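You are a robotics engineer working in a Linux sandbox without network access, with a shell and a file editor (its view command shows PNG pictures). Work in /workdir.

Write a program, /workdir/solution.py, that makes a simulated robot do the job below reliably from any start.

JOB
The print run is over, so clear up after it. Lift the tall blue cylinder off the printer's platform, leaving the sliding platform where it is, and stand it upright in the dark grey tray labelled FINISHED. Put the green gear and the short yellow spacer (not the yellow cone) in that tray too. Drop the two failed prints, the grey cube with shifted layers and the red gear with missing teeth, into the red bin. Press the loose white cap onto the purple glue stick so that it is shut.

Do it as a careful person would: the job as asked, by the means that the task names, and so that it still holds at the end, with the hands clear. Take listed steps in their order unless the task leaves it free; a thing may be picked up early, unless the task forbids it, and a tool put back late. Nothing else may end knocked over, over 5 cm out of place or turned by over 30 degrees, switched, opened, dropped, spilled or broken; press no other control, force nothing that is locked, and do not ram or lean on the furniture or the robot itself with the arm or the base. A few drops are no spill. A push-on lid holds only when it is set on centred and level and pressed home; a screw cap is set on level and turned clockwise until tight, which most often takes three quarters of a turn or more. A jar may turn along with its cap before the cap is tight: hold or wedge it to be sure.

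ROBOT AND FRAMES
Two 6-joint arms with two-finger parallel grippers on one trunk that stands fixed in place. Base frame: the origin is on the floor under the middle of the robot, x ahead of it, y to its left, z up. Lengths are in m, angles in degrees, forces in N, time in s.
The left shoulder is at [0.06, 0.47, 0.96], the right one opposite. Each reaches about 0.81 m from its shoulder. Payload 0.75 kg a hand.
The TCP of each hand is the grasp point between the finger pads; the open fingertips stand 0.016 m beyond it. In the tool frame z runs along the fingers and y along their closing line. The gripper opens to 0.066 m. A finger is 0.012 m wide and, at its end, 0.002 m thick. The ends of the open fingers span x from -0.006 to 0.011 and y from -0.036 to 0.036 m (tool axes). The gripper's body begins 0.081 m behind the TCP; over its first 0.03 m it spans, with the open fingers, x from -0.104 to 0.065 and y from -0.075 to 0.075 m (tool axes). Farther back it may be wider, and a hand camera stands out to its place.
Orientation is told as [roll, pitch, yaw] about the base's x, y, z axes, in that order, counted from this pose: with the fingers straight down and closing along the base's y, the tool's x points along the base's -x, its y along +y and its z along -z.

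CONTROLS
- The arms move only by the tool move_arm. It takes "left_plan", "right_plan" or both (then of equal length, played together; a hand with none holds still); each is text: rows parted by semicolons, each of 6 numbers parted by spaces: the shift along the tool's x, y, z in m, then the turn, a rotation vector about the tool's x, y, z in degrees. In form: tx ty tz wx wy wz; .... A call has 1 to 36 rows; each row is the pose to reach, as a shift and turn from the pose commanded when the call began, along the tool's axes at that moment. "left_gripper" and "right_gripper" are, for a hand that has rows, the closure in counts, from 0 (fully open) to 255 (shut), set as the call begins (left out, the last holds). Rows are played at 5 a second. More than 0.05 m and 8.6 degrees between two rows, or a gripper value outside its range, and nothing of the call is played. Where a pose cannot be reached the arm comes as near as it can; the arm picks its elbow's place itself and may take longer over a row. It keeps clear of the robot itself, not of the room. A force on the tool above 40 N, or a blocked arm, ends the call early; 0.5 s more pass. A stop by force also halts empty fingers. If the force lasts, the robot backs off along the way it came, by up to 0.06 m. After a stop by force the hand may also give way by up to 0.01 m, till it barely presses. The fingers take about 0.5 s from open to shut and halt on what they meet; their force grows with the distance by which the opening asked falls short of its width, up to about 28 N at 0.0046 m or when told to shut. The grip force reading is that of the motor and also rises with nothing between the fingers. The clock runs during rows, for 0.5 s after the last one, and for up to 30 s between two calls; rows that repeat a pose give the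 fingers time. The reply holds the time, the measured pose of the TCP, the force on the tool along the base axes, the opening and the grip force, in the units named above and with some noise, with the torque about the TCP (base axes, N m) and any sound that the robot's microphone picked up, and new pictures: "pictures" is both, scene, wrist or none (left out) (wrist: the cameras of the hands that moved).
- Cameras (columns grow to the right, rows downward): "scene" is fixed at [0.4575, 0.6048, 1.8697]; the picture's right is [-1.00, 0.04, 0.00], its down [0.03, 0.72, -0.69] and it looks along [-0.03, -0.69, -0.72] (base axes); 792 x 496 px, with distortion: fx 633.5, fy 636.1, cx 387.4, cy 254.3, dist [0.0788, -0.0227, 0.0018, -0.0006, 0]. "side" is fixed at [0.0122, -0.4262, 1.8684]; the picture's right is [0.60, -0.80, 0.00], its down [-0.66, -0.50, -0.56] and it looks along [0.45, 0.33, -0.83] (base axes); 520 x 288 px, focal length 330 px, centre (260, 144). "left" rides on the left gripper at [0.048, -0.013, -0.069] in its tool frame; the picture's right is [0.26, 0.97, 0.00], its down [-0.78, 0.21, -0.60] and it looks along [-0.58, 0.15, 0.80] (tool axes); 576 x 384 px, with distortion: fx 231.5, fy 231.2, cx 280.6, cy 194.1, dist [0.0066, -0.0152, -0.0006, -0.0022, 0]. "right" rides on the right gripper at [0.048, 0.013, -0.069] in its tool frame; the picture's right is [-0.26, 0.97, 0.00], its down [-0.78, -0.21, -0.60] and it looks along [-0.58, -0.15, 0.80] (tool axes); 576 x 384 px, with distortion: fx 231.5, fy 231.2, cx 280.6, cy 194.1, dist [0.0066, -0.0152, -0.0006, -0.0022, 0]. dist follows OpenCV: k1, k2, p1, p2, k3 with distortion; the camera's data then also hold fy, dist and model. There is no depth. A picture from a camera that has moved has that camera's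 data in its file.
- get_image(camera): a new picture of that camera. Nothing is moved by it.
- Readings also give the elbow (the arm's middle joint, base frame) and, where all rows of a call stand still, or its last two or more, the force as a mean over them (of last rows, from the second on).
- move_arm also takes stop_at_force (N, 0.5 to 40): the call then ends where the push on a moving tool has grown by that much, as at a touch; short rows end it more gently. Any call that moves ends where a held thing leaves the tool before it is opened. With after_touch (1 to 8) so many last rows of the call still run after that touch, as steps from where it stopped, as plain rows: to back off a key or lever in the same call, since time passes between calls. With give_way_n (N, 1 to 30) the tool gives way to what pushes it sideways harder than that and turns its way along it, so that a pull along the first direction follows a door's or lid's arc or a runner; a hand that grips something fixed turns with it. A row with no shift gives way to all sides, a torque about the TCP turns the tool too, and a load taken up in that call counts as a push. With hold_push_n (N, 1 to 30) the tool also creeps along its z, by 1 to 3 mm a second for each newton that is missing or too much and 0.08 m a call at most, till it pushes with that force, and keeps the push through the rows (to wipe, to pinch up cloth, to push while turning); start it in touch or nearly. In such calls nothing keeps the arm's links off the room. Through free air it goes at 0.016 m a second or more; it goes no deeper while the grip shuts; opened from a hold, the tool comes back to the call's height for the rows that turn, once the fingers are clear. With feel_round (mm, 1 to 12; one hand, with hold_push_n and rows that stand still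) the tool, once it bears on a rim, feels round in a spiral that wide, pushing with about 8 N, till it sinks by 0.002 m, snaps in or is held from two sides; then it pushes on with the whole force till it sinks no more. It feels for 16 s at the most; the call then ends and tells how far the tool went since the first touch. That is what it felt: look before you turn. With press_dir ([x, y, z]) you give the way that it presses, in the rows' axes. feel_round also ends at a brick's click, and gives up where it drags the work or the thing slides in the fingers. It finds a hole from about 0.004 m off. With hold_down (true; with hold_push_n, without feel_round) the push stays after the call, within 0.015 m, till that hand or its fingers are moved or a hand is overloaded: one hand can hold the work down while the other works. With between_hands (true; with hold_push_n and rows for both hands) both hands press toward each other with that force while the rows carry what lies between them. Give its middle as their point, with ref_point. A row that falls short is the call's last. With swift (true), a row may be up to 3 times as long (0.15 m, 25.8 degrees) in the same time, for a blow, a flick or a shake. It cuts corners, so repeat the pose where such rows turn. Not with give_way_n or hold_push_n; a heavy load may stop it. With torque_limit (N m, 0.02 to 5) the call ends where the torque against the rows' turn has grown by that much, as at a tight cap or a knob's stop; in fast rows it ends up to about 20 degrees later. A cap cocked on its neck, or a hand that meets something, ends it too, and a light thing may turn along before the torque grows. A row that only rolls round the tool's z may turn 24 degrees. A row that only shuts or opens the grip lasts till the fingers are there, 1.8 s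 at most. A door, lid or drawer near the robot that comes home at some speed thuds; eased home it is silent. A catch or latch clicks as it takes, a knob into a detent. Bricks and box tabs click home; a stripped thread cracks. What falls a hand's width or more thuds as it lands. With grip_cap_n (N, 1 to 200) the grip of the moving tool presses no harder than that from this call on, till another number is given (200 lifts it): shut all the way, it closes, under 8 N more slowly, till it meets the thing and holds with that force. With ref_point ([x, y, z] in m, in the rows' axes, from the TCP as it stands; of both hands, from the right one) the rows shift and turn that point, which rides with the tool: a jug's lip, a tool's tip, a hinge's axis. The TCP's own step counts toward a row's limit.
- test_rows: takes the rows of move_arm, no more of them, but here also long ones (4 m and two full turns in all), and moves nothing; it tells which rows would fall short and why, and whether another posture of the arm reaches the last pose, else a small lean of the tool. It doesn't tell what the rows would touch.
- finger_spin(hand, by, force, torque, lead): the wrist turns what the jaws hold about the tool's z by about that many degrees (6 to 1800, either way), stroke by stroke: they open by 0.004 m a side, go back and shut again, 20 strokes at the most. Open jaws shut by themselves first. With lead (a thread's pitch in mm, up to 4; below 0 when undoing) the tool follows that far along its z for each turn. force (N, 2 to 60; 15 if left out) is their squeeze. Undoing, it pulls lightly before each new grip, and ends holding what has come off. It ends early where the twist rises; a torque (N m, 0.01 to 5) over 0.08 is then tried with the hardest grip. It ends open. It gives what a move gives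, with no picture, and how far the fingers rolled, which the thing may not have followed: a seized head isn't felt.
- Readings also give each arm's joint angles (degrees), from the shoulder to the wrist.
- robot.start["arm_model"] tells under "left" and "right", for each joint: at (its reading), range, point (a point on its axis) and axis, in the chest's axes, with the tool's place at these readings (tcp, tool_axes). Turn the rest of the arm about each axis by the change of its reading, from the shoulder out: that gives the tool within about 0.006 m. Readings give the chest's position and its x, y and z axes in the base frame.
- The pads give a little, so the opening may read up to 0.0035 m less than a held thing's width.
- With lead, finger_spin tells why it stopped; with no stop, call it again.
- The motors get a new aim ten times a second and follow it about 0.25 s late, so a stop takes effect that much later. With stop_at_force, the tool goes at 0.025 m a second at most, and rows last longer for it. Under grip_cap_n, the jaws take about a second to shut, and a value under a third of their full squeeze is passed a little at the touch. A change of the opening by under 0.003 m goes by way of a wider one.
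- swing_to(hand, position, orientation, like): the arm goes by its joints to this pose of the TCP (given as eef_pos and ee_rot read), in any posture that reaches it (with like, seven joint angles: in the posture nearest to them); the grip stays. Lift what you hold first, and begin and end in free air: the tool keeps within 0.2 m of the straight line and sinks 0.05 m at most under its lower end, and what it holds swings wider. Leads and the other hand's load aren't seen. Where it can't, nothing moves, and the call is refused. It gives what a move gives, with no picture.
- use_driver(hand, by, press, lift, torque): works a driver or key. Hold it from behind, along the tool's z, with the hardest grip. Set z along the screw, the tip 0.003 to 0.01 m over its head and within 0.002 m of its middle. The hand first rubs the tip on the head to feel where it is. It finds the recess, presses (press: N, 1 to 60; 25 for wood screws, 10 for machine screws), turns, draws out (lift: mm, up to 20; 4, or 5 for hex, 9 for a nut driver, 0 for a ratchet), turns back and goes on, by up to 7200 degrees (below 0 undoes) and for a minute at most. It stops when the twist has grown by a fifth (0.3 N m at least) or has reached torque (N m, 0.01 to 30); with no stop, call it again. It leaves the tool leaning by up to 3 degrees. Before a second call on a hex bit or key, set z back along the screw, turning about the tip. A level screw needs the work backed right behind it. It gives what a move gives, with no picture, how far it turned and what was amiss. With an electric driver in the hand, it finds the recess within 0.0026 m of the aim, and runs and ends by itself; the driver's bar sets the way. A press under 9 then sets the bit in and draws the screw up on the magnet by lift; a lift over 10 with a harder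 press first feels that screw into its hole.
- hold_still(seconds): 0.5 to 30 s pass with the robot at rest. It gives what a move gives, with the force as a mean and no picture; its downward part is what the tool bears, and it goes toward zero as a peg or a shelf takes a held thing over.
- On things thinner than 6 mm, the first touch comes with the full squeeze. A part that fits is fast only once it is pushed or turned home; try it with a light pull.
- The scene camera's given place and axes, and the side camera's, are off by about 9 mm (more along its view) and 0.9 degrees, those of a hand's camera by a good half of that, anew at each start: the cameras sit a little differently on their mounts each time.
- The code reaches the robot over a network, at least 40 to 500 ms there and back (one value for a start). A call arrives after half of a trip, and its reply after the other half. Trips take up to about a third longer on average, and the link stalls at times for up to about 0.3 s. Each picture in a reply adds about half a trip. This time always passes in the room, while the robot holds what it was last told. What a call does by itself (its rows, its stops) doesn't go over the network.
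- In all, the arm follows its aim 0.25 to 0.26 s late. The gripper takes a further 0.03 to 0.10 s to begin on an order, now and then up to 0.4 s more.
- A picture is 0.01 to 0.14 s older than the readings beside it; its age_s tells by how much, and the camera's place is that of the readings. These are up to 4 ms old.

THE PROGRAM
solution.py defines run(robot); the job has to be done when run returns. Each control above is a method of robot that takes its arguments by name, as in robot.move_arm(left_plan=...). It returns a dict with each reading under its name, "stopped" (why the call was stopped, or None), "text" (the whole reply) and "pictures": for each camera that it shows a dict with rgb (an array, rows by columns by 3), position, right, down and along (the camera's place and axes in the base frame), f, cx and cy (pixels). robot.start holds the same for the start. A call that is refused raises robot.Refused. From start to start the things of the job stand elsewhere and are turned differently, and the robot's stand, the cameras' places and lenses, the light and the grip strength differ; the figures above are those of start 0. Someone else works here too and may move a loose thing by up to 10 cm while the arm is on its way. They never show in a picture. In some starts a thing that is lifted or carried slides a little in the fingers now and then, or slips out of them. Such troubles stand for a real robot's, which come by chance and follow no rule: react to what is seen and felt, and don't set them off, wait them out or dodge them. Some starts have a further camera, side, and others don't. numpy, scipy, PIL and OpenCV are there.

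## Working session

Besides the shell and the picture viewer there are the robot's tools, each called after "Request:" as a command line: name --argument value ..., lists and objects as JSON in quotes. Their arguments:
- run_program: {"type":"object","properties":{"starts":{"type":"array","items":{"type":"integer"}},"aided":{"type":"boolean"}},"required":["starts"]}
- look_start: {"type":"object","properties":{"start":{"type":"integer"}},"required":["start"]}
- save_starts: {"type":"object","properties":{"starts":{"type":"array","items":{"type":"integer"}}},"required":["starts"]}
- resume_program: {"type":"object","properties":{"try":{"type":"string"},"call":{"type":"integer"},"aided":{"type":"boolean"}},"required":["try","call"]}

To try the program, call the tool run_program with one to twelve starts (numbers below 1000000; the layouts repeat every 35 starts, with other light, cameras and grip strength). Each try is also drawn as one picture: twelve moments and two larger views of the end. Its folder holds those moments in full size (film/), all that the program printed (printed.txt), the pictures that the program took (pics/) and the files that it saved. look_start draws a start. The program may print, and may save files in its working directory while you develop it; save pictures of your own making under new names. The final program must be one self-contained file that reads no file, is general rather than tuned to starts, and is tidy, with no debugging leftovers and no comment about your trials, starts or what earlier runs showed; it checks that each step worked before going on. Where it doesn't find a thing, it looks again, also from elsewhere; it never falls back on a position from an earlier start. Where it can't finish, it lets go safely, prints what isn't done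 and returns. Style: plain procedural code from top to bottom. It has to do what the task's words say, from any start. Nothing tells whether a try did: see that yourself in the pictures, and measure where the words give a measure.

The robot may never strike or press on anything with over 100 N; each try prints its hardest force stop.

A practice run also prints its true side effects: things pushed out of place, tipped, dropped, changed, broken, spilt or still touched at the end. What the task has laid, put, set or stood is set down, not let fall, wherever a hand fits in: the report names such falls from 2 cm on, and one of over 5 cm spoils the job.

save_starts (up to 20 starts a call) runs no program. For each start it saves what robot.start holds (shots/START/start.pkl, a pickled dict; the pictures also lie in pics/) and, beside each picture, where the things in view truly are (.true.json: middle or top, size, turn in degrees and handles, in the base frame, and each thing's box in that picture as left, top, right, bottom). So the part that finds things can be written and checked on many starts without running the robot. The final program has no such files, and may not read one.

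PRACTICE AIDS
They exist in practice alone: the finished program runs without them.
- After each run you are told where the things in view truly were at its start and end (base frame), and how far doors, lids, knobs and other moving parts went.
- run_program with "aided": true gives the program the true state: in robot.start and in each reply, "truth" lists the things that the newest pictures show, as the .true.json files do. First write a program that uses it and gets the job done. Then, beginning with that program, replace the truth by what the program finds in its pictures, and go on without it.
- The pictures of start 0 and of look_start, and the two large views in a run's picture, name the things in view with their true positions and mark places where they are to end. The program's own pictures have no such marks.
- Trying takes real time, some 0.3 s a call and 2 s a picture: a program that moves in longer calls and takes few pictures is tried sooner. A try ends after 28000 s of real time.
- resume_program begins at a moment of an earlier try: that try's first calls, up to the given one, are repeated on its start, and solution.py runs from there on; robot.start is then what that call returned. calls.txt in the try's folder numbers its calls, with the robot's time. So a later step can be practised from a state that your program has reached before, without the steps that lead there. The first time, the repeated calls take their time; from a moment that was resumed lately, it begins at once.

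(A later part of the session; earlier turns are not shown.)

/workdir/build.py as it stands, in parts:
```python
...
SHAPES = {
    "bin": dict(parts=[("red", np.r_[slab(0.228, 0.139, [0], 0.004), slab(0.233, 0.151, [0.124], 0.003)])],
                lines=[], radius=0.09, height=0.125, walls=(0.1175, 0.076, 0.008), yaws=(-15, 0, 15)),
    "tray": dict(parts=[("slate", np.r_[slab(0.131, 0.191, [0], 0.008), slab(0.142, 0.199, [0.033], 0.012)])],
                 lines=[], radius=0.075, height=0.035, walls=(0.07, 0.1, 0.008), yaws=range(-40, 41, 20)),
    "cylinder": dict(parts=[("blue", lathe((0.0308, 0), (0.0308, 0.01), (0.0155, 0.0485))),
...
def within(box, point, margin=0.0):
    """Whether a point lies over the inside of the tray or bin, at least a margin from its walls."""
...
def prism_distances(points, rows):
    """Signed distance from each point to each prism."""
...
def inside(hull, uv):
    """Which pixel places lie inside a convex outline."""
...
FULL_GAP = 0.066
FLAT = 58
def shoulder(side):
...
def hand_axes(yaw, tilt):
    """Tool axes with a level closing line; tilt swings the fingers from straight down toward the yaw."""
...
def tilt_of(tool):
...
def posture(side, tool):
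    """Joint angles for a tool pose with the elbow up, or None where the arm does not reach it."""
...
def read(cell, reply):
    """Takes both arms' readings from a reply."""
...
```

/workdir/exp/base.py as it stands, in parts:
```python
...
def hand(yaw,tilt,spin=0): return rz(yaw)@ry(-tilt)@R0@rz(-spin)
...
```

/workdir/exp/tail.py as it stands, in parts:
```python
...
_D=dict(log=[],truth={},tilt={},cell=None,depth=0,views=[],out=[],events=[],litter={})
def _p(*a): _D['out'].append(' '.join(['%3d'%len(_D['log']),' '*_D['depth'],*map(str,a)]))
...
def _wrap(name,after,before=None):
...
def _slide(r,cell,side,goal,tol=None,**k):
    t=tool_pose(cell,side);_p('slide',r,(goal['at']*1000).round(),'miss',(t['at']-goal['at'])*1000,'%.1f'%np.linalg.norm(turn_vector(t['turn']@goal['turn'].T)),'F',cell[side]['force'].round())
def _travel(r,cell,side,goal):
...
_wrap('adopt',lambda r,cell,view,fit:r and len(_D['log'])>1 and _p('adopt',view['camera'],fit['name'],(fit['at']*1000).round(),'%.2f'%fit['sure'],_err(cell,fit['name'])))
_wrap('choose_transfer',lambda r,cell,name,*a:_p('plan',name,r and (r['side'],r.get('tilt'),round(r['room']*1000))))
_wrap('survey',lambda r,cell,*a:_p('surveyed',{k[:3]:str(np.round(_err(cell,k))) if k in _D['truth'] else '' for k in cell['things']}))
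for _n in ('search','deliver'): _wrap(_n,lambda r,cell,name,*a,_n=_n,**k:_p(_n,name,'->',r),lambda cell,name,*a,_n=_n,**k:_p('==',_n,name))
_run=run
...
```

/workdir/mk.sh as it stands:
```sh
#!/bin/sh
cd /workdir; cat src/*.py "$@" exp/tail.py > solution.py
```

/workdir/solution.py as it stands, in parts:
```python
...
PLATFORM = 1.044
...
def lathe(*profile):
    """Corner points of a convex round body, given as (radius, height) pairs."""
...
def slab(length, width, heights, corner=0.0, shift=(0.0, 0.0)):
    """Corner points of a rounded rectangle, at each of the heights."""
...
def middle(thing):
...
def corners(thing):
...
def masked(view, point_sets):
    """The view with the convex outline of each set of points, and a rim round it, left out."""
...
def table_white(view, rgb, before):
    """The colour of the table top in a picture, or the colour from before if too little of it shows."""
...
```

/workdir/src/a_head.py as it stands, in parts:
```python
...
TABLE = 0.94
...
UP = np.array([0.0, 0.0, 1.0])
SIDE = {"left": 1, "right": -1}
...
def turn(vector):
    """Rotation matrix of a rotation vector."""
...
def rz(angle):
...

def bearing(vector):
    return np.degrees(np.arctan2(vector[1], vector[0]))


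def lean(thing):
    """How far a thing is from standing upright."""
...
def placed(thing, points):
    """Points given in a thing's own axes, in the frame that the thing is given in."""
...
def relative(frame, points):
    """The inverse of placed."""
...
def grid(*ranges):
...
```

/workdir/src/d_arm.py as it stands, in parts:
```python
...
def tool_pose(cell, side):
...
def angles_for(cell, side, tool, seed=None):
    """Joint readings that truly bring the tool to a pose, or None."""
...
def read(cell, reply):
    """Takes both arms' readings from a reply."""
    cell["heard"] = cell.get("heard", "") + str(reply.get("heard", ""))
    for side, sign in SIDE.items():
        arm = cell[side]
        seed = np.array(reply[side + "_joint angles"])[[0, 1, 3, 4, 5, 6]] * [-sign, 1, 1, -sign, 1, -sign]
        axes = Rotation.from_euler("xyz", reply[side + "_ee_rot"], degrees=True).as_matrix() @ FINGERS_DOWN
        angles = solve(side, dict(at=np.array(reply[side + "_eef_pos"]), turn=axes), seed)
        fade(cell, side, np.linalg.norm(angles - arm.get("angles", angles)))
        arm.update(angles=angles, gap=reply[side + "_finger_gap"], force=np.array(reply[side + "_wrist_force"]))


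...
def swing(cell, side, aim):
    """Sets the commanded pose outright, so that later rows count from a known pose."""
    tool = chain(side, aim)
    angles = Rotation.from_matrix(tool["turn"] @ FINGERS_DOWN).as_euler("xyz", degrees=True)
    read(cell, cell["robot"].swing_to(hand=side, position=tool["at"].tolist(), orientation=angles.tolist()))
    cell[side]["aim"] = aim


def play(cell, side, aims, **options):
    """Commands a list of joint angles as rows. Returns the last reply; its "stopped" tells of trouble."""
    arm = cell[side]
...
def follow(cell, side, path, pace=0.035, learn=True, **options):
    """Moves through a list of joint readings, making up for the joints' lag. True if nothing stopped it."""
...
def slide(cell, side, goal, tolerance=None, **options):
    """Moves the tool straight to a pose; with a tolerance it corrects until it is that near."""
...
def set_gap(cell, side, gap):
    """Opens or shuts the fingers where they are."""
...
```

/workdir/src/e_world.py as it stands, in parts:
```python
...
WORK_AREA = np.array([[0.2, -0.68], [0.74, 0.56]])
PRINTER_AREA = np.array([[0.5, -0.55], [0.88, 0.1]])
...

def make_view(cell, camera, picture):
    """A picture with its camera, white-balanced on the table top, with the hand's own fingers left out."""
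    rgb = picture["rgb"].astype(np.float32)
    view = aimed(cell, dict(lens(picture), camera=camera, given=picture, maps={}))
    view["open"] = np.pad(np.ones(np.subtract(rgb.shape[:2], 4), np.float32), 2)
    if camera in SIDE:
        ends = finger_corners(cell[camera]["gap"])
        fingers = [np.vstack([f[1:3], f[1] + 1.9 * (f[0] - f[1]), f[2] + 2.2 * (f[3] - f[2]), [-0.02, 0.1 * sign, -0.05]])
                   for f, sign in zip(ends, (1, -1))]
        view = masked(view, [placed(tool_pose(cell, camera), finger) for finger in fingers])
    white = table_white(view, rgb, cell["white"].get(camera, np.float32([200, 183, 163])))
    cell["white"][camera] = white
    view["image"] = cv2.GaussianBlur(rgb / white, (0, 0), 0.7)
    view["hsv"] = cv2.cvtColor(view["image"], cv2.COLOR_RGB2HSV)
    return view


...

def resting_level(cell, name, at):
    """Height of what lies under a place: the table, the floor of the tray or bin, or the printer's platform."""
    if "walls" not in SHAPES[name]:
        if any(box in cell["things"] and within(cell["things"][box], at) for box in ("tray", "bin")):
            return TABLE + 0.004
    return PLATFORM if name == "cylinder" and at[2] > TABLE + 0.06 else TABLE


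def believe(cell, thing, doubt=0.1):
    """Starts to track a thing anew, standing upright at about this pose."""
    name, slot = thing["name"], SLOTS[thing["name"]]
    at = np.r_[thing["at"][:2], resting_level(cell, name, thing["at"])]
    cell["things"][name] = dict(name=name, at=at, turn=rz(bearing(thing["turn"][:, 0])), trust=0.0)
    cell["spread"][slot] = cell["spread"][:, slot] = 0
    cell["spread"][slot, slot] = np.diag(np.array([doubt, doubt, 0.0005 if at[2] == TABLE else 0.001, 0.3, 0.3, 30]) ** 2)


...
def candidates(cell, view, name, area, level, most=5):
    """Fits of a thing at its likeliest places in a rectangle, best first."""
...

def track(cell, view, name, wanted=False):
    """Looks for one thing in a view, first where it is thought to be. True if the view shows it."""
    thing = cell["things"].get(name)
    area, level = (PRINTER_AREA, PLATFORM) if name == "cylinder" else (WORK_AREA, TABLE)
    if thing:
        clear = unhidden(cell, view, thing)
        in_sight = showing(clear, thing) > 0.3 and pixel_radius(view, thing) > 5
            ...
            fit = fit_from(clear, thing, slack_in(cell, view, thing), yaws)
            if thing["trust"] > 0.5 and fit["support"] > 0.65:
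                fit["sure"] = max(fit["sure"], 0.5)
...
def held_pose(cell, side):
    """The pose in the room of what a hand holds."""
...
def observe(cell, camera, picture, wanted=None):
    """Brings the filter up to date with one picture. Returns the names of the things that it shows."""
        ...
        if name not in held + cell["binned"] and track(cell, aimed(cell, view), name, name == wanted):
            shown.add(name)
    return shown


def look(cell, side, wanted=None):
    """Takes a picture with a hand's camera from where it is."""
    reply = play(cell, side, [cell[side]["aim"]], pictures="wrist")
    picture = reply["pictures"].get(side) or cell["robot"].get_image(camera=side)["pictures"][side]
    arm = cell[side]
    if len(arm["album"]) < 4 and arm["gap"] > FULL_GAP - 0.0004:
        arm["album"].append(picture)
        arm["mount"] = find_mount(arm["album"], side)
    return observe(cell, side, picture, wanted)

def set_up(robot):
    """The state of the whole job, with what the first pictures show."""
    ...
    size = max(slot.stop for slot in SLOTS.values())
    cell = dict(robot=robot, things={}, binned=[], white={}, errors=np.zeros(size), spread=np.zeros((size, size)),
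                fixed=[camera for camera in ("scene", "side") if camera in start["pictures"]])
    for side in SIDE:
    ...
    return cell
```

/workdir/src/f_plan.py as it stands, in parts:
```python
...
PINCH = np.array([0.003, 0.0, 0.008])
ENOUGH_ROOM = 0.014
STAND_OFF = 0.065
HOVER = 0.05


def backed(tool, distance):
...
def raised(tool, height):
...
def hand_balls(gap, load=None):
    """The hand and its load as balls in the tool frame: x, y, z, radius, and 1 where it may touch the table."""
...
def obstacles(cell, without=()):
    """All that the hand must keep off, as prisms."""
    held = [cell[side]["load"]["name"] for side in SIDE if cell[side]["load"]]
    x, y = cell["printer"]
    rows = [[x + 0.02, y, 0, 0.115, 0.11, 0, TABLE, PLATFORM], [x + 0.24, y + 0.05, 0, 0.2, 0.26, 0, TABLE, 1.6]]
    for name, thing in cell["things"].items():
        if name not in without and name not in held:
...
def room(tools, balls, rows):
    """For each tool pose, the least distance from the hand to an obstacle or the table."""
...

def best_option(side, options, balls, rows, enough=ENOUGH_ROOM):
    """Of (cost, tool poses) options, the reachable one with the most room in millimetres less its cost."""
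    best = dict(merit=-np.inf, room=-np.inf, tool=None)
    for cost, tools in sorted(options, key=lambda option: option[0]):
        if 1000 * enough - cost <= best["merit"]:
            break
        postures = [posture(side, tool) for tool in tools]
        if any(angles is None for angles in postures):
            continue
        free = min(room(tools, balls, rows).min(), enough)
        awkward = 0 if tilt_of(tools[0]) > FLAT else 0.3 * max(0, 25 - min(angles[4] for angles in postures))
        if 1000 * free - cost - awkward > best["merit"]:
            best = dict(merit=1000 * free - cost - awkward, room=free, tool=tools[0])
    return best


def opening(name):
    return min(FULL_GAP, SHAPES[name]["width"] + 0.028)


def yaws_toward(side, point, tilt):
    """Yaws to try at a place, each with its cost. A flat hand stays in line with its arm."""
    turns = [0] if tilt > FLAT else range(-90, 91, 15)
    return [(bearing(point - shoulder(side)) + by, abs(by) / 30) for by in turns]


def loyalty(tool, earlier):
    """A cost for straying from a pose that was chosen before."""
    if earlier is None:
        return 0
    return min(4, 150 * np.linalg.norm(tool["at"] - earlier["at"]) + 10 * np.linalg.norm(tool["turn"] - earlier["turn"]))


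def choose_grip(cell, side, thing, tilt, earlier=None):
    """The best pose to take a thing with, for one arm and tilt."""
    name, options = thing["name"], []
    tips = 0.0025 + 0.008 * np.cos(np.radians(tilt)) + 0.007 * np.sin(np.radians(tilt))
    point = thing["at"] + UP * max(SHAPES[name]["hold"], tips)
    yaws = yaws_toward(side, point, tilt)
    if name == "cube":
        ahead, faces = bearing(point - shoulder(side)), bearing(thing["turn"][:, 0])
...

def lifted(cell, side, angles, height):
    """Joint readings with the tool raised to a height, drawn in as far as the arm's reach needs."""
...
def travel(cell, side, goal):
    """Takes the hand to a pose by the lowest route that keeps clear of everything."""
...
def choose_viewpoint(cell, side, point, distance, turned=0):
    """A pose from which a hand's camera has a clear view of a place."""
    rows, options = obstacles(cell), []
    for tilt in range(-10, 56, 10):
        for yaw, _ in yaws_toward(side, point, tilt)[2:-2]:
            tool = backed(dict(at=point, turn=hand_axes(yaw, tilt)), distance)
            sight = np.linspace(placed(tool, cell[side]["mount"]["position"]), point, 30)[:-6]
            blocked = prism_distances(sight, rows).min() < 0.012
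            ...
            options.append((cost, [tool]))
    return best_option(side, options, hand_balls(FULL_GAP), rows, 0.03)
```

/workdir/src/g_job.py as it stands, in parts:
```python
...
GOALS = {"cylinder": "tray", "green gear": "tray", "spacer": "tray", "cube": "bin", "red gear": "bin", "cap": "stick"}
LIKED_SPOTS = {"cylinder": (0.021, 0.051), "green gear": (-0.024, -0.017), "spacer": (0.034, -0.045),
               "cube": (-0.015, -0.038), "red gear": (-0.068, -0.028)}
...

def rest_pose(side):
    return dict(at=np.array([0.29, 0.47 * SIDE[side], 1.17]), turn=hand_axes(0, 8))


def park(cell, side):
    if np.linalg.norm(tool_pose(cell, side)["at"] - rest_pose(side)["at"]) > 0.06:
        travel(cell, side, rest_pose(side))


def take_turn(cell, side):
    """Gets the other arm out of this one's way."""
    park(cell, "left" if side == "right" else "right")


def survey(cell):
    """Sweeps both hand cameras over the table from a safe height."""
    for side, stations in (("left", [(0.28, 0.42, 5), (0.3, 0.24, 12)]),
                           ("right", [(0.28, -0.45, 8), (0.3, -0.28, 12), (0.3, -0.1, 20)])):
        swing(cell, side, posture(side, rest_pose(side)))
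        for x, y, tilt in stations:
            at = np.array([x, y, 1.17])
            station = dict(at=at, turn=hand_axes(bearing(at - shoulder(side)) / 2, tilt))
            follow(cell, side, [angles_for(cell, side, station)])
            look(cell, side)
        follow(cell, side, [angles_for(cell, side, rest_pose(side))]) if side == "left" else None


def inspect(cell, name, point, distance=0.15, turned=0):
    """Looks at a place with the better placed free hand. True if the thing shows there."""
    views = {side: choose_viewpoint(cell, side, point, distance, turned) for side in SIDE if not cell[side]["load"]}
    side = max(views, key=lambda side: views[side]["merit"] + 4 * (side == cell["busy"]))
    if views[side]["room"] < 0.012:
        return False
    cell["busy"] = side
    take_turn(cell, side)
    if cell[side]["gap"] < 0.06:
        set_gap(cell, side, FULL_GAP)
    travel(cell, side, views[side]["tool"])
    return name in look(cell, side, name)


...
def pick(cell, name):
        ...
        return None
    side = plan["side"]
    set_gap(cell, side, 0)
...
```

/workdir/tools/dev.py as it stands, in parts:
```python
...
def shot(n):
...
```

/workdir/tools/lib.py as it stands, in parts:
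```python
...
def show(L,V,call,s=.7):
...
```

```bash
cd /workdir && python3 - <<'E'
s=open('src/f_plan.py').read()
head=s[:s.index('def best_option')]
tail=s[s.index('def lifted'):]
head=head.replace('HOVER = 0.05\n','')
mid='''def best_option(side, options, balls, rows, enough=ENOUGH_ROOM):
    """Of (cost, tool poses) options, the reachable one with the most room in millimetres less its cost."""
    best = dict(merit=-np.inf, room=-np.inf, tool=None)
    for cost, tools in sorted(options, key=lambda option: option[0]):
        if 1000 * enough - cost <= best["merit"]:
            break
        postures = [posture(side, tool) for tool in tools]
        if any(angles is None for angles in postures):
            continue
        _, _, elbow, _, wrist, _ = np.min(postures, axis=0)
        cost += 0.1 * max(0, 45 - elbow) + 0.3 * max(0, 25 - wrist) * (tilt_of(tools[0]) < FLAT)
        free = min(room(tools, balls, rows).min(), enough)
        merit = 1000 * free - cost - 6000 * max(0, 0.005 - free)
        if merit > best["merit"]:
            best = dict(merit=merit, room=free, tool=tools[0])
    return best


def opening(name):
    return min(FULL_GAP, SHAPES[name]["width"] + 0.028)


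def yaws_toward(side, point, tilt, step=15):
    """Yaws to try at a place, each with its cost. A flat hand stays in line with its arm."""
    turns = [0] if tilt > FLAT else np.arange(-105, 106, step)
    return [(bearing(point - shoulder(side)) + by, abs(by) / 30) for by in turns]


def way_in(tool):
    """The poses that the open hand passes on its way to a grip and back."""
    return [tool, backed(tool, 0.03), backed(tool, STAND_OFF), raised(tool, 0.02)]


def choose_grip(cell, side, thing, tilt, cramped):
    """The best pose to take a thing with, for one arm and tilt. A cramped grip is higher up and may lean."""
    name, options = thing["name"], []
    tips = 0.0025 + 0.008 * np.cos(np.radians(tilt)) + 0.007 * abs(np.sin(np.radians(tilt)))
    point = thing["at"] + UP * (max(SHAPES[name]["hold"], tips) + 0.004 * cramped)
    for yaw, cost in yaws_toward(side, point, tilt, 7.5):
        if name == "cube":
            skew = (yaw - bearing(thing["turn"][:, 0]) + 45) % 180 - 45
            cost += min(abs(skew), abs(skew - 90) + 10) / 2.5
        for sideways in (0, -12, 12) if cramped and name not in ("cylinder", "cap") else [0]:
            axes = rz(yaw) @ turn([sideways, 0, 0]) @ hand_axes(0, tilt)
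            options.append((cost + abs(sideways) / 3, way_in(dict(at=point - axes @ PINCH, turn=axes))))
    return best_option(side, options, hand_balls(opening(name)), obstacles(cell, [name]))


def as_load(tool, thing):
    """A thing's pose in the tool frame once the fingers have centred it and squared it to their pads."""
    held = placed(thing, UP * SHAPES[thing["name"]]["hold"])
    axes = tool["turn"].T @ thing["turn"]
    axes = aligning(axes[:, 2], axes[:, 2] * [1, 0, 1]) @ axes
    return dict(name=thing["name"], at=relative(tool, held) * [1, 0, 1] - axes[:, 2] * SHAPES[thing["name"]]["hold"], turn=axes)


def upright_at(load, point, axes):
    """The tool pose, near these axes, that stands the load upright on a point."""
    axes = aligning(axes @ load["turn"][:, 2], UP) @ axes
    return dict(at=point - axes @ load["at"], turn=axes)


def goal_spots(cell, name, goal):
    """Places for a thing's foot at a goal, and the cost of each."""
    if goal == "stick":
        return placed(cell["things"]["stick"], UP * SEATED)[None], [0]
    if goal == "table":
        spots = grid(np.arange(0.25, 0.65, 0.02), np.arange(-0.45, 0.4, 0.02), [TABLE])
        spots = spots[inside(cell["ground"], spots[:, :2])]
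        gaps = prism_distances(spots + 0.01 * UP, obstacles(cell, [name])).min(1)
        boxed = np.array([any(within(box, spot) for box in boxes(cell)) for spot in spots])
        return spots[~boxed], (40 * np.abs(spots[:, 1]) + 200 * np.maximum(0.08 - gaps, 0))[~boxed]
    length, width, wall = SHAPES[goal]["walls"]
    half = np.array([length, width]) - wall - SHAPES[name]["radius"] - 0.011
    liked = np.array(LIKED_SPOTS[name])
    if goal == "tray":
        spots = grid(np.linspace(-half[0], half[0], 7), np.linspace(-half[1], half[1], 13), [0.004])
    else:
        spots = np.concatenate([grid(x + np.array([-0.012, 0, 0.012]), y - np.sign(y) * np.array([0, 0.012]),
                                     np.arange(0.02, 0.16, 0.015)) for x, y in liked])
    astray = np.linalg.norm(spots[:, None, :2] - liked, axis=2).min(1)
    return placed(cell["things"][goal], spots), 140 * astray + 70 * spots[:, 2]


def choose_release(cell, side, load, goal, earlier=None):
    """The best pose to let go of a load, upright, at a goal. Only what is dropped may be tipped for more reach."""
    tilt = np.degrees(np.arctan2(-load["turn"][0, 2], -load["turn"][2, 2]))
    spots, costs = goal_spots(cell, load["name"], goal)
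    options = []
    for yaw, turn_cost in yaws_toward(side, np.mean(spots, axis=0), tilt):
        for tipped in (0, 15, 30) if goal == "bin" else [0]:
            pose = upright_at(load, 0, hand_axes(yaw, tilt))
            swivel = turn(-tipped * rz(yaw)[:, 1])
            for spot, cost in zip(spots, costs):
                tool = dict(at=spot + swivel @ pose["at"], turn=swivel @ pose["turn"])
                if earlier:
                    cost += min(4, 150 * np.abs(tool["at"] - earlier["at"]).max() + 10 * np.abs(tool["turn"] - earlier["turn"]).max())
                options.append((cost + turn_cost + 0.8 * tipped, [tool, raised(tool, HOVER[goal])]))
    rows = obstacles(cell, [load["name"]] + ["stick"] * (goal == "stick"))
    return best_option(side, options, hand_balls(SHAPES[load["name"]]["width"] + 0.009, load), rows, 0.01)


def choose_transfer(cell, name, goal, cramped=False):
    """The arm and grip that suit both taking a thing and leaving it at a goal, or None."""
    thing, plans, best = cell["things"][name], [], None
    least, liked, most = TILTS.get(name, TILTS["others"])
    for side in SIDE:
        for tilt in np.arange(least, most + 1, 5):
            grip = choose_grip(cell, side, thing, tilt, cramped)
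            if grip["room"] > (0 if cramped else 0.003):
                plans.append(dict(grip, side=side, goal=goal, merit=grip["merit"] - abs(tilt - liked) / 12))
    for plan in sorted(plans, key=lambda plan: -plan["merit"]):
        if best and plan["merit"] + 9 < best["merit"]:
            break
        release = choose_release(cell, plan["side"], as_load(plan["tool"], thing), goal)
        if release["room"] > 0.002 and (not best or plan["merit"] + release["merit"] > best["merit"]):
            best = dict(plan, merit=plan["merit"] + release["merit"])
    return best or (None if cramped else choose_transfer(cell, name, goal, True))


'''
open('src/f_plan.py','w').write(head+mid+tail)
def sub(f,a,b):
    s=open(f).read();assert s.count(a)==1,(f,a,s.count(a));open(f,'w').write(s.replace(a,b))
sub('src/a_head.py','''def bearing(vector):''','''def aligning(vector, direction):
    """The smallest rotation that points a vector in a direction."""
    across = np.cross(vector, direction)
    size = np.linalg.norm(across)
    return turn(across / max(size, 1e-9) * np.degrees(np.arctan2(size, vector @ direction)))


def bearing(vector):''')
sub('src/e_world.py','''def resting_level(cell, name, at):''','''def boxes(cell):
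    return [cell["things"][name] for name in ("tray", "bin") if name in cell["things"]]


def resting_level(cell, name, at):''')
sub('src/e_world.py','''    if "walls" not in SHAPES[name]:
        if any(box in cell["things"] and within(cell["things"][box], at) for box in ("tray", "bin")):
            return TABLE + 0.004
''','''    if "walls" not in SHAPES[name] and any(within(box, at) for box in boxes(cell)):
        return TABLE + 0.004
''')
s=open('src/g_job.py').read()
a=s.index('LIKED_SPOTS =');b=s.index('def rest_pose')
s=s[:a]+'''# Where each thing is best left, in the axes of the tray or bin: apart, and along the bin's walls.
LIKED_SPOTS = {"cylinder": [(0.021, 0.051)], "green gear": [(-0.024, -0.017)], "spacer": [(0.034, -0.045)],
               "cube": [(-0.015, -0.038), (0.016, 0.04)], "red gear": [(-0.068, -0.028)]}
# The least, the liked and the most tilt of the hand; a flat hand passes under the print head.
TILTS = {"cylinder": (60, 60, 80), "cap": (15, 30, 55), "others": (0, 20, 55)}
HOVER = {"tray": 0.05, "bin": 0.025, "stick": 0.046, "table": 0.04}
SEATED = 0.068


'''+s[b:]
open('src/g_job.py','w').write(s)
E
cat > tools/tplan.py <<'E'
from lib import *
rng=np.random.default_rng(int(sys.argv[3])) if len(sys.argv)>3 else None
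for n in range(int(sys.argv[1]),int(sys.argv[2])):
    s,T=shot(n);t0=time.time()
    cell=dict(things={k:dict(name=k,at=t[:3].copy(),turn=rz(t[3]),trust=1) for k,t in T.items()},left=dict(load=None),right=dict(load=None),printer=T['cylinder'][:2])
    cell['ground']=cv2.convexHull(np.float32([t[:2] for k,t in T.items() if k!='cylinder']))[:,0]
    out=[]
    for k,g in GOALS.items():
        if rng and k!='cylinder':
            th=cell['things'][k];rows=obstacles(cell,[k])
            while 1:
                at=th['at']+rz(rng.uniform(0,360))[:,0]*rng.uniform(.04,.1)
                if at[0]>T['bin'][0]-.22 and prism_distances([at+.005*UP],rows).min()>SHAPES[k]['radius']+.008 and not any(within(b,at) for b in boxes(cell)): break
            th['at']=at
        p=choose_transfer(cell,k,g)
        if not p:
            q=choose_transfer(cell,k,'table')
            out.append('%s NONE%s %s'%(k,'(relay)' if q else '',(cell['things'][k]['at']-T['bin'][:3])[:2].round(3)));cell['things'].pop(k);continue
        ld=as_load(p['tool'],cell['things'][k]);th=cell['things'].pop(k);r=choose_release(cell,p['side'],ld,g)
        at=placed(r['tool'],ld['at'])
        if g=='tray': cell['things'][k]=dict(th,at=at)
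        tip=lean(dict(turn=r['tool']['turn']@ld['turn']))
        if not rng or min(p['room'],r['room'])<.004: out.append('%s %s%.0f %.0f/%.0f%s'%(k[:3],p['side'][0],tilt_of(p['tool']),p['room']*1e3,r['room']*1e3,' z%.0f%s'%((at[2]-.94)*100,' T%.0f'%tip if tip>2 else '') if g=='bin' else ''))
    if out: print(n,' | '.join(out),'%.0fs'%(time.time()-t0),flush=True)
E
(python3 tools/tplan.py 0 18 > /tmp/p1.txt &  python3 tools/tplan.py 18 35 > /tmp/p2.txt; wait); cat /tmp/p1.txt /tmp/p2.txt
```

```text
0 cyl r65 14/10 | gre r20 14/10 | spa r20 14/9 | cub r45 14/10 z12 | red r35 14/10 z12 | cap l30 14/10 5s
1 cyl r60 14/10 | gre r20 14/10 | spa r20 14/9 | cub l20 14/9 z2 | red l25 14/10 z12 | cap l30 14/10 6s
2 cyl r65 14/10 | gre r20 14/10 | spa r20 14/9 | cub r40 14/10 z12 | red r35 14/10 z12 | cap l30 14/10 4s
3 cyl r60 14/10 | gre r20 14/10 | spa r20 14/8 | cub r35 14/7 z2 | red r30 14/10 z12 | cap l35 14/10 5s
4 cyl r65 13/10 | gre r10 14/10 | spa r25 14/10 | cub l30 14/10 z2 | red l30 14/10 z12 | cap l30 14/10 4s
5 cyl r75 14/10 | gre r25 14/10 | spa r25 14/10 | cub r55 7/10 z12 | red l40 14/10 z12 | cap l30 14/10 4s
6 cyl r60 14/10 | gre r15 14/10 | spa r30 14/10 | cub r45 14/10 z12 | red r35 14/10 z12 | cap l30 14/10 6s
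7 cyl r65 13/10 | gre r25 14/10 | spa r25 14/10 | cub l28 1/10 z2 | red l20 14/10 z12 | cap l30 14/10 5s
8 cyl r70 14/10 | gre r20 14/10 | spa r20 14/8 | cub l50 14/9 z8 | red l25 14/10 z12 | cap l35 14/10 6s
9 cyl r75 14/10 | gre r20 14/10 | spa r25 14/10 | cub l50 14/8 z8 | red l40 14/10 z12 | cap l30 14/10 4s
10 cyl r65 14/10 | gre r20 14/10 | spa r20 14/9 | cub r35 11/10 z12 | red r35 14/10 z12 | cap l55 9/10 4s
11 cyl r60 14/10 | gre r15 14/10 | spa r10 14/6 | cub r35 14/7 z2 | red r25 14/10 z12 | cap l30 14/10 5s
12 cyl r70 14/10 | gre r20 14/10 | spa r20 14/8 | cub l30 14/10 z2 | red l25 14/10 z12 | cap l30 14/10 5s
13 cyl r60 14/10 | gre r15 14/10 | spa r30 14/10 | cub r40 14/10 z12 | red r35 14/10 z12 | cap l30 14/10 5s
14 cyl r60 14/10 | gre r15 14/10 | spa r30 14/10 | cub r45 14/10 z12 | red r35 14/10 z12 | cap l55 6/10 6s
15 cyl r60 14/10 | gre r20 14/10 | spa r20 14/6 | cub r30 14/10 z2 | red r20 14/10 z12 | cap l30 14/10 6s
16 cyl r60 14/10 | gre r20 14/10 | spa r20 14/9 | cub l20 14/9 z2 | red r40 14/10 z12 | cap l35 4/10 5s
17 cyl r60 14/10 | gre r20 14/10 | spa r20 14/7 | cub r35 14/7 z2 | red r25 14/10 z12 | cap l40 14/10 5s
18 cyl r60 14/10 | gre r20 14/10 | spa r25 14/10 | cub r30 14/10 z2 | red r20 14/10 z12 | cap l30 14/10 4s
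19 cyl r75 14/10 | gre r5 14/10 | spa r15 14/9 | cub r35 6/10 z14 T30 | red r55 6/10 z12 | cap l30 14/10 4s
20 cyl r75 14/10 | gre r20 14/10 | spa r20 14/10 | cub l40 14/8 z6 | red l40 14/10 z12 | cap l30 14/10 4s
21 cyl r60 14/10 | gre r15 14/10 | spa r30 14/10 | cub l40 14/8 z6 | red r35 14/10 z12 | cap l30 14/10 6s
22 cyl r70 14/10 | gre r10 14/9 | spa r15 14/9 | cub l25 14/10 z2 | red l30 14/10 z12 | cap l30 14/10 5s
23 cyl r60 14/10 | gre r5 14/9 | spa r15 14/10 | cub r45 14/10 z12 | red r35 14/10 z12 | cap l30 14/10 5s
24 cyl r60 14/10 | gre r20 14/10 | spa r25 14/10 | cub r35 14/7 z2 | red r20 14/10 z12 | cap l30 14/10 4s
25 cyl r60 14/10 | gre r20 14/10 | spa r20 14/6 | cub r30 14/10 z2 | red r25 14/10 z12 | cap l45 14/10 4s
26 cyl r60 14/10 | gre r20 14/10 | spa r20 14/6 | cub r20 14/10 z2 | red r25 14/10 z12 | cap l30 14/10 4s
27 cyl r60 14/10 | gre r5 14/10 | spa r15 14/9 | cub r35 14/10 z12 | red l25 14/10 z12 | cap l30 14/10 4s
28 cyl r60 14/10 | gre r20 14/10 | spa r25 14/10 | cub r35 14/7 z2 | red r25 14/10 z12 | cap l30 14/10 3s
29 cyl r60 14/10 | gre r20 14/10 | spa r25 14/10 | cub r35 14/7 z2 | red r20 14/10 z12 | cap l35 14/10 4s
30 cyl r60 14/10 | gre r20 14/10 | spa r20 14/9 | cub r45 14/10 z12 | red l25 14/10 z12 | cap l30 14/10 6s
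31 cyl r60 14/10 | gre r15 14/10 | spa r30 14/10 | cub l40 14/8 z6 | red r35 14/10 z12 | cap l30 14/10 5s
32 cyl r60 14/10 | gre r20 14/10 | spa r25 14/10 | cub r35 14/7 z2 | red r30 14/10 z12 | cap l30 14/10 3s
33 cyl r70 14/10 | gre r20 14/10 | spa r20 14/8 | cub l25 14/10 z2 | red l25 14/10 z12 | cap l50 8/10 5s
34 cyl r60 14/10 | gre r15 14/10 | spa r30 14/10 | cub r40 14/10 z12 | red r35 14/10 z12 | cap l35 14/10 5s
```

```bash
cd /workdir && sed -i 's/if grip\["room"\] > (0 if cramped else 0.003):/if grip["room"] > (-0.003 if cramped else 0.003):/' src/f_plan.py && (python3 tools/tplan.py 0 35 1 > /tmp/p1.txt &  python3 tools/tplan.py 0 35 2 > /tmp/p2.txt; wait); cat /tmp/p1.txt /tmp/p2.txt
```

```text
13 cap l55 1/10 5s
19 cub r28 2/9 z12 T30 7s
19 cube NONE [ 0.057 -0.101] 3s
```

```bash
cd /workdir && python3 - <<'E'
def sub(f,a,b):
    s=open(f).read();assert s.count(a)==1,(f,a,s.count(a));open(f,'w').write(s.replace(a,b))
s=open('src/g_job.py').read()
s=s[:s.index('def rest_pose')]+'''def rest_pose(side):
    return dict(at=np.array([0.29, 0.47 * SIDE[side], 1.17]), turn=hand_axes(0, 8))


def park(cell, side):
    for _ in range(2):
        if np.linalg.norm(tool_pose(cell, side)["at"] - rest_pose(side)["at"]) > 0.06:
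            travel(cell, side, rest_pose(side))


def take_turn(cell, side):
    """Gets the other arm out of this one's way."""
    cell["busy"] = side
    park(cell, "left" if side == "right" else "right")


def survey(cell, side, stations):
    """Looks over the table with one hand's camera from stations (x, y, tilt) at a safe height."""
    for x, y, tilt in stations:
        at = np.array([x, y, 1.17])
        station = dict(at=at, turn=hand_axes(bearing(at - shoulder(side)) / 2, tilt))
        follow(cell, side, [angles_for(cell, side, station)])
        look(cell, side)


def get_bearings(cell):
    """Finds the things, and from them the printer and a stretch of table that things can be put down on."""
    for side in SIDE:
        swing(cell, side, posture(side, rest_pose(side)))
    survey(cell, "left", [(0.3, 0.24, 12), (0.29, 0.44, 5)])
    survey(cell, "right", [(0.28, -0.45, 8), (0.3, -0.28, 12), (0.3, -0.1, 20)])
    if not {"cylinder", "tray", "bin"} <= set(cell["things"]):
        survey(cell, "right", [(0.36, -0.05, 30), (0.38, -0.2, 25), (0.38, -0.35, 20), (0.36, -0.5, 15)])
    if "cylinder" in cell["things"]:
        cell["printer"] = cell["things"]["cylinder"]["at"][:2]
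    feet = [thing["at"][:2] for name, thing in cell["things"].items() if name != "cylinder"]
    if len(feet) > 2:
        cell["ground"] = cv2.convexHull(np.float32(feet))[:, 0]


def inspect(cell, name, point, distance=0.15, turned=0):
    """Looks at a place with the better placed hand. True if the thing shows there."""
    views = {side: choose_viewpoint(cell, side, point, distance, turned) for side in SIDE}
    side = max(views, key=lambda side: views[side]["merit"] + 4 * (side == cell["busy"]) - 10 * bool(cell[side]["load"]))
    if views[side]["room"] < 0.012:
        return False
    take_turn(cell, side)
    if cell[side]["gap"] < 0.06 and not cell[side]["load"]:
        set_gap(cell, side, FULL_GAP)
    travel(cell, side, views[side]["tool"])
    return name in look(cell, side, name)


def confirm(cell, name):
    """Whether a thing shows at or near where it was last, from one of two sides."""
    return name in cell["things"] and (inspect(cell, name, middle(cell["things"][name])) or
                                       inspect(cell, name, middle(cell["things"][name]), 0.22, 30))


def hints(cell, name, least):
    """Places where the fixed cameras see something like a thing, likeliest first."""
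    for side in SIDE:
        park(cell, side)
    fits = []
    for camera in cell["fixed"]:
        view = make_view(cell, camera, cell["robot"].get_image(camera=camera)["pictures"][camera])
        fits += [fit for fit in candidates(cell, view, name, *home_area(name), 8) if fit["sure"] > least]
    return [middle(fit) for fit in sorted(fits, key=lambda fit: -fit["sure"])[:3]]


def comb(cell, name, places):
    """Looks for a thing at one place after another, until two close pictures agree on it."""
    last = cell["things"].pop(name, None)
    for place in places:
        if inspect(cell, name, place, 0.2) and inspect(cell, name, middle(cell["things"][name])):
            return True
        cell["things"].pop(name, None)
    if last:
        believe(cell, last)
    return False


def search(cell, name):
    """Looks for a thing: where it was last, then where the fixed cameras hint, then all over the table."""
    everywhere = [np.array([x, y, TABLE]) for y in (0.05, 0.25, -0.15, -0.35, 0.45, -0.55) for x in (0.36, 0.56)]
    return confirm(cell, name) or comb(cell, name, hints(cell, name, 0.25) + everywhere)


def holds(cell, side, name):
    """Whether the fingers stand as far apart as they should on this thing."""
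    return -0.009 < cell[side]["gap"] - SHAPES[name]["width"] < (0.013 if name == "cube" else 0.007)


def still_held(cell, side):
    """Checks the grip; if the load is gone, notes where to look for it."""
    load = cell[side]["load"]
    if load and not holds(cell, side, load["name"]):
        believe(cell, held_pose(cell, side))
        cell[side]["load"] = None
    return bool(cell[side]["load"])


def close_in(cell, name, plan):
    """Brings the open hand round a thing from its stand-off, correcting by two pictures. True if it got there."""
    side, planned = plan["side"], cell["things"][name]
    for distance in (0.028, 0):
        seen = name in look(cell, side, name)
        thing = cell["things"][name]
        if not seen and (distance or not cell["unclear"].count(name)):
            cell["unclear"] += [name] * (not distance)
            return False
        tool = dict(plan["tool"], at=plan["tool"]["at"] + thing["at"] - planned["at"])
        free = room(way_in(tool), hand_balls(opening(name)), obstacles(cell, [name])).min()
        twist = abs((bearing(thing["turn"][:, 0]) - bearing(planned["turn"][:, 0]) + 90) % 180 - 90)
        if np.linalg.norm(thing["at"] - planned["at"]) > 0.015 or free < min(plan["room"] - 0.003, 0.004) or \\
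                (name == "cube" and twist > 12):
            return False
        if not slide(cell, side, backed(tool, distance), None if distance else 0.002):
            return False
    return True


def pick(cell, name):
    """Takes a thing and lifts it. Returns the plan that it was taken by, or None."""
    for _ in range(3):
        plan = choose_transfer(cell, name, GOALS[name]) or choose_transfer(cell, name, "table")
        if not plan:
            return None
        side, before = plan["side"], cell["things"][name]
        take_turn(cell, side)
        if abs(cell[side]["gap"] - opening(name)) > 0.003:
            set_gap(cell, side, opening(name))
        if travel(cell, side, backed(plan["tool"], STAND_OFF)) and close_in(cell, name, plan):
            set_gap(cell, side, 0)
            if holds(cell, side, name):
                break
            set_gap(cell, side, opening(name))
        slide(cell, side, backed(plan["tool"], STAND_OFF))
        if name not in cell["shown"]:
            return None
    else:
        return None
    tool = tool_pose(cell, side)
    cell[side]["load"] = as_load(tool, cell["things"][name])
    if slide(cell, side, raised(tool, 0.02)) and slide(cell, side, backed(raised(tool, 0.035), 0.02)):
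        look(cell, side)
    return plan if still_held(cell, side) else None


def bring_over(cell, side, goal):
    """Carries the load to above a goal and checks that the goal is still there. Returns the pose to let go at, or None."""
    earlier, arrived, searched = None, False, False
    for _ in range(6):
        release = choose_release(cell, side, cell[side]["load"], goal, earlier)
        if release["room"] < 0.002:
            return None
        if arrived and np.abs(release["tool"]["at"] - earlier["at"]).max() < 0.012 and \\
                np.abs(release["tool"]["turn"] - earlier["turn"]).max() < 0.2:
            return release["tool"]
        earlier = release["tool"]
        take_turn(cell, side)
        arrived = travel(cell, side, raised(earlier, HOVER[goal]))
        if not still_held(cell, side):
            return None
        if arrived and goal not in look(cell, side, goal) | {"table"} and goal not in glance(cell, goal) and not searched:
            searched, arrived = True, False
            if not search(cell, goal):
                return None
        if not still_held(cell, side):
            return None
    return None


def let_go(cell, side):
    """Opens the fingers and draws the hand away."""
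    thing, tool = held_pose(cell, side), tool_pose(cell, side)
    believe(cell, thing, 0.004, 0.5)
    set_gap(cell, side, loose_gap(thing["name"]))
    cell[side]["load"] = None
    if tilt_of(tool) > FLAT:
        slide(cell, side, backed(raised(tool, 0.005), 0.05))
    else:
        slide(cell, side, raised(tool, 0.04))
        slide(cell, side, backed(raised(tool, 0.04), 0.03))


def set_down(cell, side, goal):
    """Takes the load to the tray, the bin or the table and leaves it there. True if it was let go as planned."""
    for _ in range(2):
        tool = bring_over(cell, side, goal) if still_held(cell, side) else None
        if not tool:
            return False
        if slide(cell, side, raised(tool, 0.012), 0.004):
            slide(cell, side, raised(tool, -0.005 * (goal != "bin")), learn=False)
        if still_held(cell, side) and np.linalg.norm(tool_pose(cell, side)["at"] - tool["at"]) < 0.014:
            let_go(cell, side)
            return True
    return False


def press_cap(cell, side):
    """Lines the held cap up with the stick and presses it on. True if it snapped home."""
    for _ in range(4):
        tool = bring_over(cell, side, "stick") if still_held(cell, side) else None
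        if not tool:
            return False
        slide(cell, side, raised(tool, 0.039), 0.0015)
        if "stick" not in look(cell, side, "stick") or not still_held(cell, side):
            continue
        seat = upright_at(cell[side]["load"], placed(cell["things"]["stick"], UP * SEATED), tool["turn"])
        if np.linalg.norm(seat["at"] - tool["at"]) > 0.008 or not slide(cell, side, raised(seat, 0.024), 0.001):
            continue
        cell["heard"] = ""
        for depth in (0.016, 0.01, 0.004, 0, -0.005, -0.01, -0.016, -0.023):
            slide(cell, side, raised(seat, depth), learn=False)
            height = tool_pose(cell, side)["at"][2] - seat["at"][2]
            if "snap" in cell["heard"] or not still_held(cell, side) or (height > 0.005 and height - depth > 0.016):
                break
        if "snap" in cell["heard"]:
            slide(cell, side, seat, learn=False)
            let_go(cell, side)
            return True
        slide(cell, side, raised(seat, 0.03), learn=False)
    return False


def is_done(cell, name):
    """Whether a thing was last seen where the job wants it."""
    thing, goal = cell["things"].get(name), cell["things"].get(GOALS[name])
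    if name in cell["binned"] or not (thing and goal):
        return name in cell["binned"]
    if name == "cap":
        return cell["snapped"] and np.linalg.norm(relative(goal, thing["at"]) - UP * SEATED) < 0.008
    return within(goal, thing["at"])


def see_to(cell, name):
    """Tries again and again to get one thing where the job wants it. True once that is confirmed."""
    for needed in (GOALS[name], name):
        if cell["things"].get(needed, dict(trust=0))["trust"] < 0.4 and not search(cell, needed):
            return False
    for _ in range(6):
        plan = pick(cell, name)
        side, goal = (plan["side"], plan["goal"]) if plan else (None, None)
        if goal == "stick":
            cell["snapped"] = press_cap(cell, side)
            if cell["snapped"]:
                return confirm(cell, name) and is_done(cell, name)
        elif goal and set_down(cell, side, goal) and goal == "bin":
            del cell["things"][name]
            if not comb(cell, name, hints(cell, name, 0.6)) or is_done(cell, name):
                cell["things"].pop(name, None)
                cell["binned"].append(name)
                return True
        if side and not set_down(cell, side, "table") and cell[side]["load"]:
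            return False
        if not search(cell, name):
            return False
        if is_done(cell, name):
            return True
    return False


def lower_anyway(cell, side):
    """The last resort for a load with no good place: straight down until it rests, then open."""
    tool = tool_pose(cell, side)
    for drop in np.arange(0.01, corners(held_pose(cell, side))[:, 2].min() - TABLE + 0.015, 0.01):
        if not slide(cell, side, raised(tool, -drop), learn=False) or tool_pose(cell, side)["at"][2] > tool["at"][2] - drop + 0.014:
            break
    let_go(cell, side)


def run(robot):
    cell = set_up(robot)
    done = dict.fromkeys(GOALS, False)
    get_bearings(cell)
    for name in GOALS:
        done[name] = see_to(cell, name)
        for side in SIDE:
            if still_held(cell, side):
                lower_anyway(cell, side)
    for side in SIDE:
        park(cell, side)
    shown = glance(cell)
    for name, goal in GOALS.items():
        if goal == "tray" and done[name] and not ((name in shown or name in cell["shown"] or search(cell, name)) and is_done(cell, name)):
            done[name] = see_to(cell, name)
    for side in SIDE:
        if still_held(cell, side):
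            lower_anyway(cell, side)
        park(cell, side)
    missing = [f"{name} to the {GOALS[name]}" for name in GOALS if not done[name]]
    print("Not done, or not confirmed: " + ", ".join(missing) if missing else "All done.")
'''
open('src/g_job.py','w').write(s)
sub('src/g_job.py','side, before = plan["side"], cell["things"][name]','side = plan["side"]')
# planner
sub('src/f_plan.py','''def yaws_toward(''','''def loose_gap(name):
    """How far the fingers open to let go: just a little, except beside what topples easily."""
    return opening(name) if name in ("cylinder", "cap") else SHAPES[name]["width"] + 0.009


def yaws_toward(''')
sub('src/f_plan.py','hand_balls(SHAPES[load["name"]]["width"] + 0.009, load)','hand_balls(loose_gap(load["name"]), load)')
sub('src/f_plan.py','''    rows, options = obstacles(cell), []
    for tilt in range(-10, 56, 10):''','''    rows, options, load = obstacles(cell), [], cell[side]["load"]
    ahead = distance * np.array([-0.7, 0, 0.5] if load else [0, 0, 1])
    for tilt in range(-10, 56, 10):''')
sub('src/f_plan.py','''            tool = backed(dict(at=point, turn=hand_axes(yaw, tilt)), distance)
''','''            tool = dict(at=point - hand_axes(yaw, tilt) @ ahead, turn=hand_axes(yaw, tilt))
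''')
sub('src/f_plan.py','hand_balls(FULL_GAP), rows, 0.03)','hand_balls(FULL_GAP, load), rows, 0.03)')
sub('src/f_plan.py','''    x, y = cell["printer"]
    rows = [[x + 0.02, y, 0, 0.115, 0.11, 0, TABLE, PLATFORM], [x + 0.24, y + 0.05, 0, 0.2, 0.26, 0, TABLE, 1.6]]
''','''    if cell["printer"] is None:
        rows = [[*PRINTER_AREA.mean(0), 0, *np.ptp(PRINTER_AREA, axis=0) / 2, 0, TABLE, 1.6]]
    else:
        x, y = cell["printer"]
        rows = [[x + 0.02, y, 0, 0.115, 0.11, 0, TABLE, PLATFORM], [x + 0.24, y + 0.05, 0, 0.2, 0.26, 0, TABLE, 1.6]]
''')
sub('src/f_plan.py','''    spots, costs = goal_spots(cell, load["name"], goal)
    options = []
    for yaw, turn_cost in yaws_toward(side, np.mean(spots, axis=0), tilt):''','''    spots, costs = goal_spots(cell, load["name"], goal)
    options = []
    for yaw, turn_cost in yaws_toward(side, np.mean(spots, axis=0), tilt) if len(spots) else []:''')
sub('src/f_plan.py','''        boxed = np.array([any(within(box, spot) for box in boxes(cell)) for spot in spots])''','''        boxed = np.array([any(within(box, spot) for box in boxes(cell)) for spot in spots], bool)''')
# world
sub('src/e_world.py','''    white = table_white(''','''    else:
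        view = masked(view, arm_outlines(cell, "left") + arm_outlines(cell, "right"))
    white = table_white(''')
sub('src/e_world.py','''def make_view(cell, camera, picture):
    """A picture with its camera, white-balanced on the table top, with the hand's own fingers left out."""''','''def arm_outlines(cell, side):
    """Sets of points that enclose an arm's links, its hand and its load."""
    tool, ball = tool_pose(cell, side), lathe((0.03, -0.04), (0.05, 0), (0.03, 0.04))[::4]
    root, elbow, wrist = tool["joints"][[0, 2, 3]]
    body = slab(0.17, 0.15, [-0.13, -0.06], 0.05, (-0.02, 0))
    fingers = slab(0.04, cell[side]["gap"] + 0.03, [-0.07, 0.016])
    return [np.r_[root + ball, elbow + ball], np.r_[elbow + ball, wrist + ball], np.r_[wrist + ball, placed(tool, body)],
            np.r_[placed(tool, fingers), corners(held_pose(cell, side)) if cell[side]["load"] else ball + wrist]]


def make_view(cell, camera, picture):
    """A picture with its camera, white-balanced on the table top, with the robot's own parts left out."""''')
sub('src/e_world.py','''    return PLATFORM if name == "cylinder"''','''    if name == "cap" and "stick" in cell["things"] and np.abs(at - placed(cell["things"]["stick"], UP * SEATED)).max() < 0.015:
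        return TABLE + SEATED
    return PLATFORM if name == "cylinder"''')
sub('src/e_world.py','def believe(cell, thing, doubt=0.1):','def believe(cell, thing, doubt=0.1, trust=0.0):')
sub('src/e_world.py','trust=0.0)\n    cell["spread"]','trust=trust)\n    cell["spread"]')
sub('src/e_world.py','''def track(cell, view, name, wanted=False):''','''def home_area(name):
    """The rectangle and the height at which a thing is to be looked for at first."""
    return (PRINTER_AREA, PLATFORM) if name == "cylinder" else (WORK_AREA, TABLE)


def track(cell, view, name, wanted=False):''')
sub('src/e_world.py','''    area, level = (PRINTER_AREA, PLATFORM) if name == "cylinder" else (WORK_AREA, TABLE)
    if thing:''','''    area, level = home_area(name)
    if thing:''')
sub('src/e_world.py','''if thing["trust"] > 0.5 and fit["support"] > 0.65:''','''if thing["trust"] > 0.4 and fit["support"] > 0.55:''')
sub('src/e_world.py','''            shown.add(name)
    return shown
''','''            shown.add(name)
    cell["shown"] = shown
    return shown


def glance(cell, wanted=None):
    """Takes pictures with the fixed cameras, until one shows what is wanted. Returns all that they show."""
    shown = set()
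    for camera in cell["fixed"]:
        if wanted not in shown:
            shown |= observe(cell, camera, cell["robot"].get_image(camera=camera)["pictures"][camera], wanted)
    return shown
''')
sub('src/e_world.py','''    cell = dict(robot=robot, things={}, binned=[], white={}, errors=np.zeros(size), spread=np.zeros((size, size)),
''','''    cell = dict(robot=robot, things={}, binned=[], unclear=[], white={}, printer=None, ground=np.zeros((0, 2)), heard="",
                snapped=False, busy="right", errors=np.zeros(size), spread=np.zeros((size, size)),
''')
sub('src/d_arm.py','''    cell["heard"] = cell.get("heard", "") + str(reply.get("heard", ""))''','''    cell["heard"] += str(reply.get("heard", ""))''')
sub('src/d_arm.py','''    read(cell, cell["robot"].swing_to(hand=side, position=tool["at"].tolist(), orientation=angles.tolist()))
    cell[side]["aim"] = aim
''','''    try:
        read(cell, cell["robot"].swing_to(hand=side, position=tool["at"].tolist(), orientation=angles.tolist()))
        cell[side]["aim"] = aim
    except cell["robot"].Refused:
        cell[side]["aim"] = cell[side]["angles"]
''')
sub('exp/tail.py',"for _n in ('search','deliver')","for _n in ('search','see_to','confirm','comb')")
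sub('exp/tail.py',"lambda r,cell,name,*a:_p('plan',name,r and (r['side'],r.get('tilt'),round(r['room']*1000)))","lambda r,cell,name,goal,*a:_p('plan',name,goal,a,r and (r['side'],round(tilt_of(r['tool'])),round(r['room']*1000)))")
sub('exp/tail.py',"_wrap('survey',","_wrap('get_bearings',")
sub('exp/tail.py',"'F',cell[side]['force'].round())","'F',cell[side]['force'].round(),*(('rel',(held_pose(cell,side)['at']-cell['things']['stick']['at'])*1000,(_D['truth']['cap']-_D['truth']['stick'])*1000+[0,0,28.5]) if cell[side]['load'] and cell[side]['load']['name']=='cap' and 'cap' in _D['truth'] and np.linalg.norm((_D['truth']['cap']-_D['truth']['stick'])[:2])<.02 else ()))")
E
./mk.sh && python3 -m pyflakes solution.py 2>&1 | head; python3 tools/tsetup.py 0 12
```

```text
python3.13: No module named pyflakes
0 mount 0.5 0.6 med 0.003 {}
1 mount 0.6 0.6 med 0.009 {}
2 mount 0.4 2.1 med 0.008 {}
3 mount 0.5 0.7 med 0.009 {}
4 mount 0.5 0.6 med 0.007 {'cap': (9.0, '')}
5 mount 0.7 0.7 med 0.024 {'spacer': (9.0, '')}
6 mount 0.5 0.6 med 0.012 {}
7 mount 0.5 0.7 med 0.008 {'cube': (9.0, '')}
8 mount 0.4 0.5 med 0.013 {}
9 mount 0.7 0.6 med 0.005 {}
10 mount 0.4 0.6 med 0.003 {}
11 mount 0.6 0.7 med 0.027 {'spacer': (1.07, [0.14, 0.61]), 'cube': (9.0, '')}
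11.97883415222168
```

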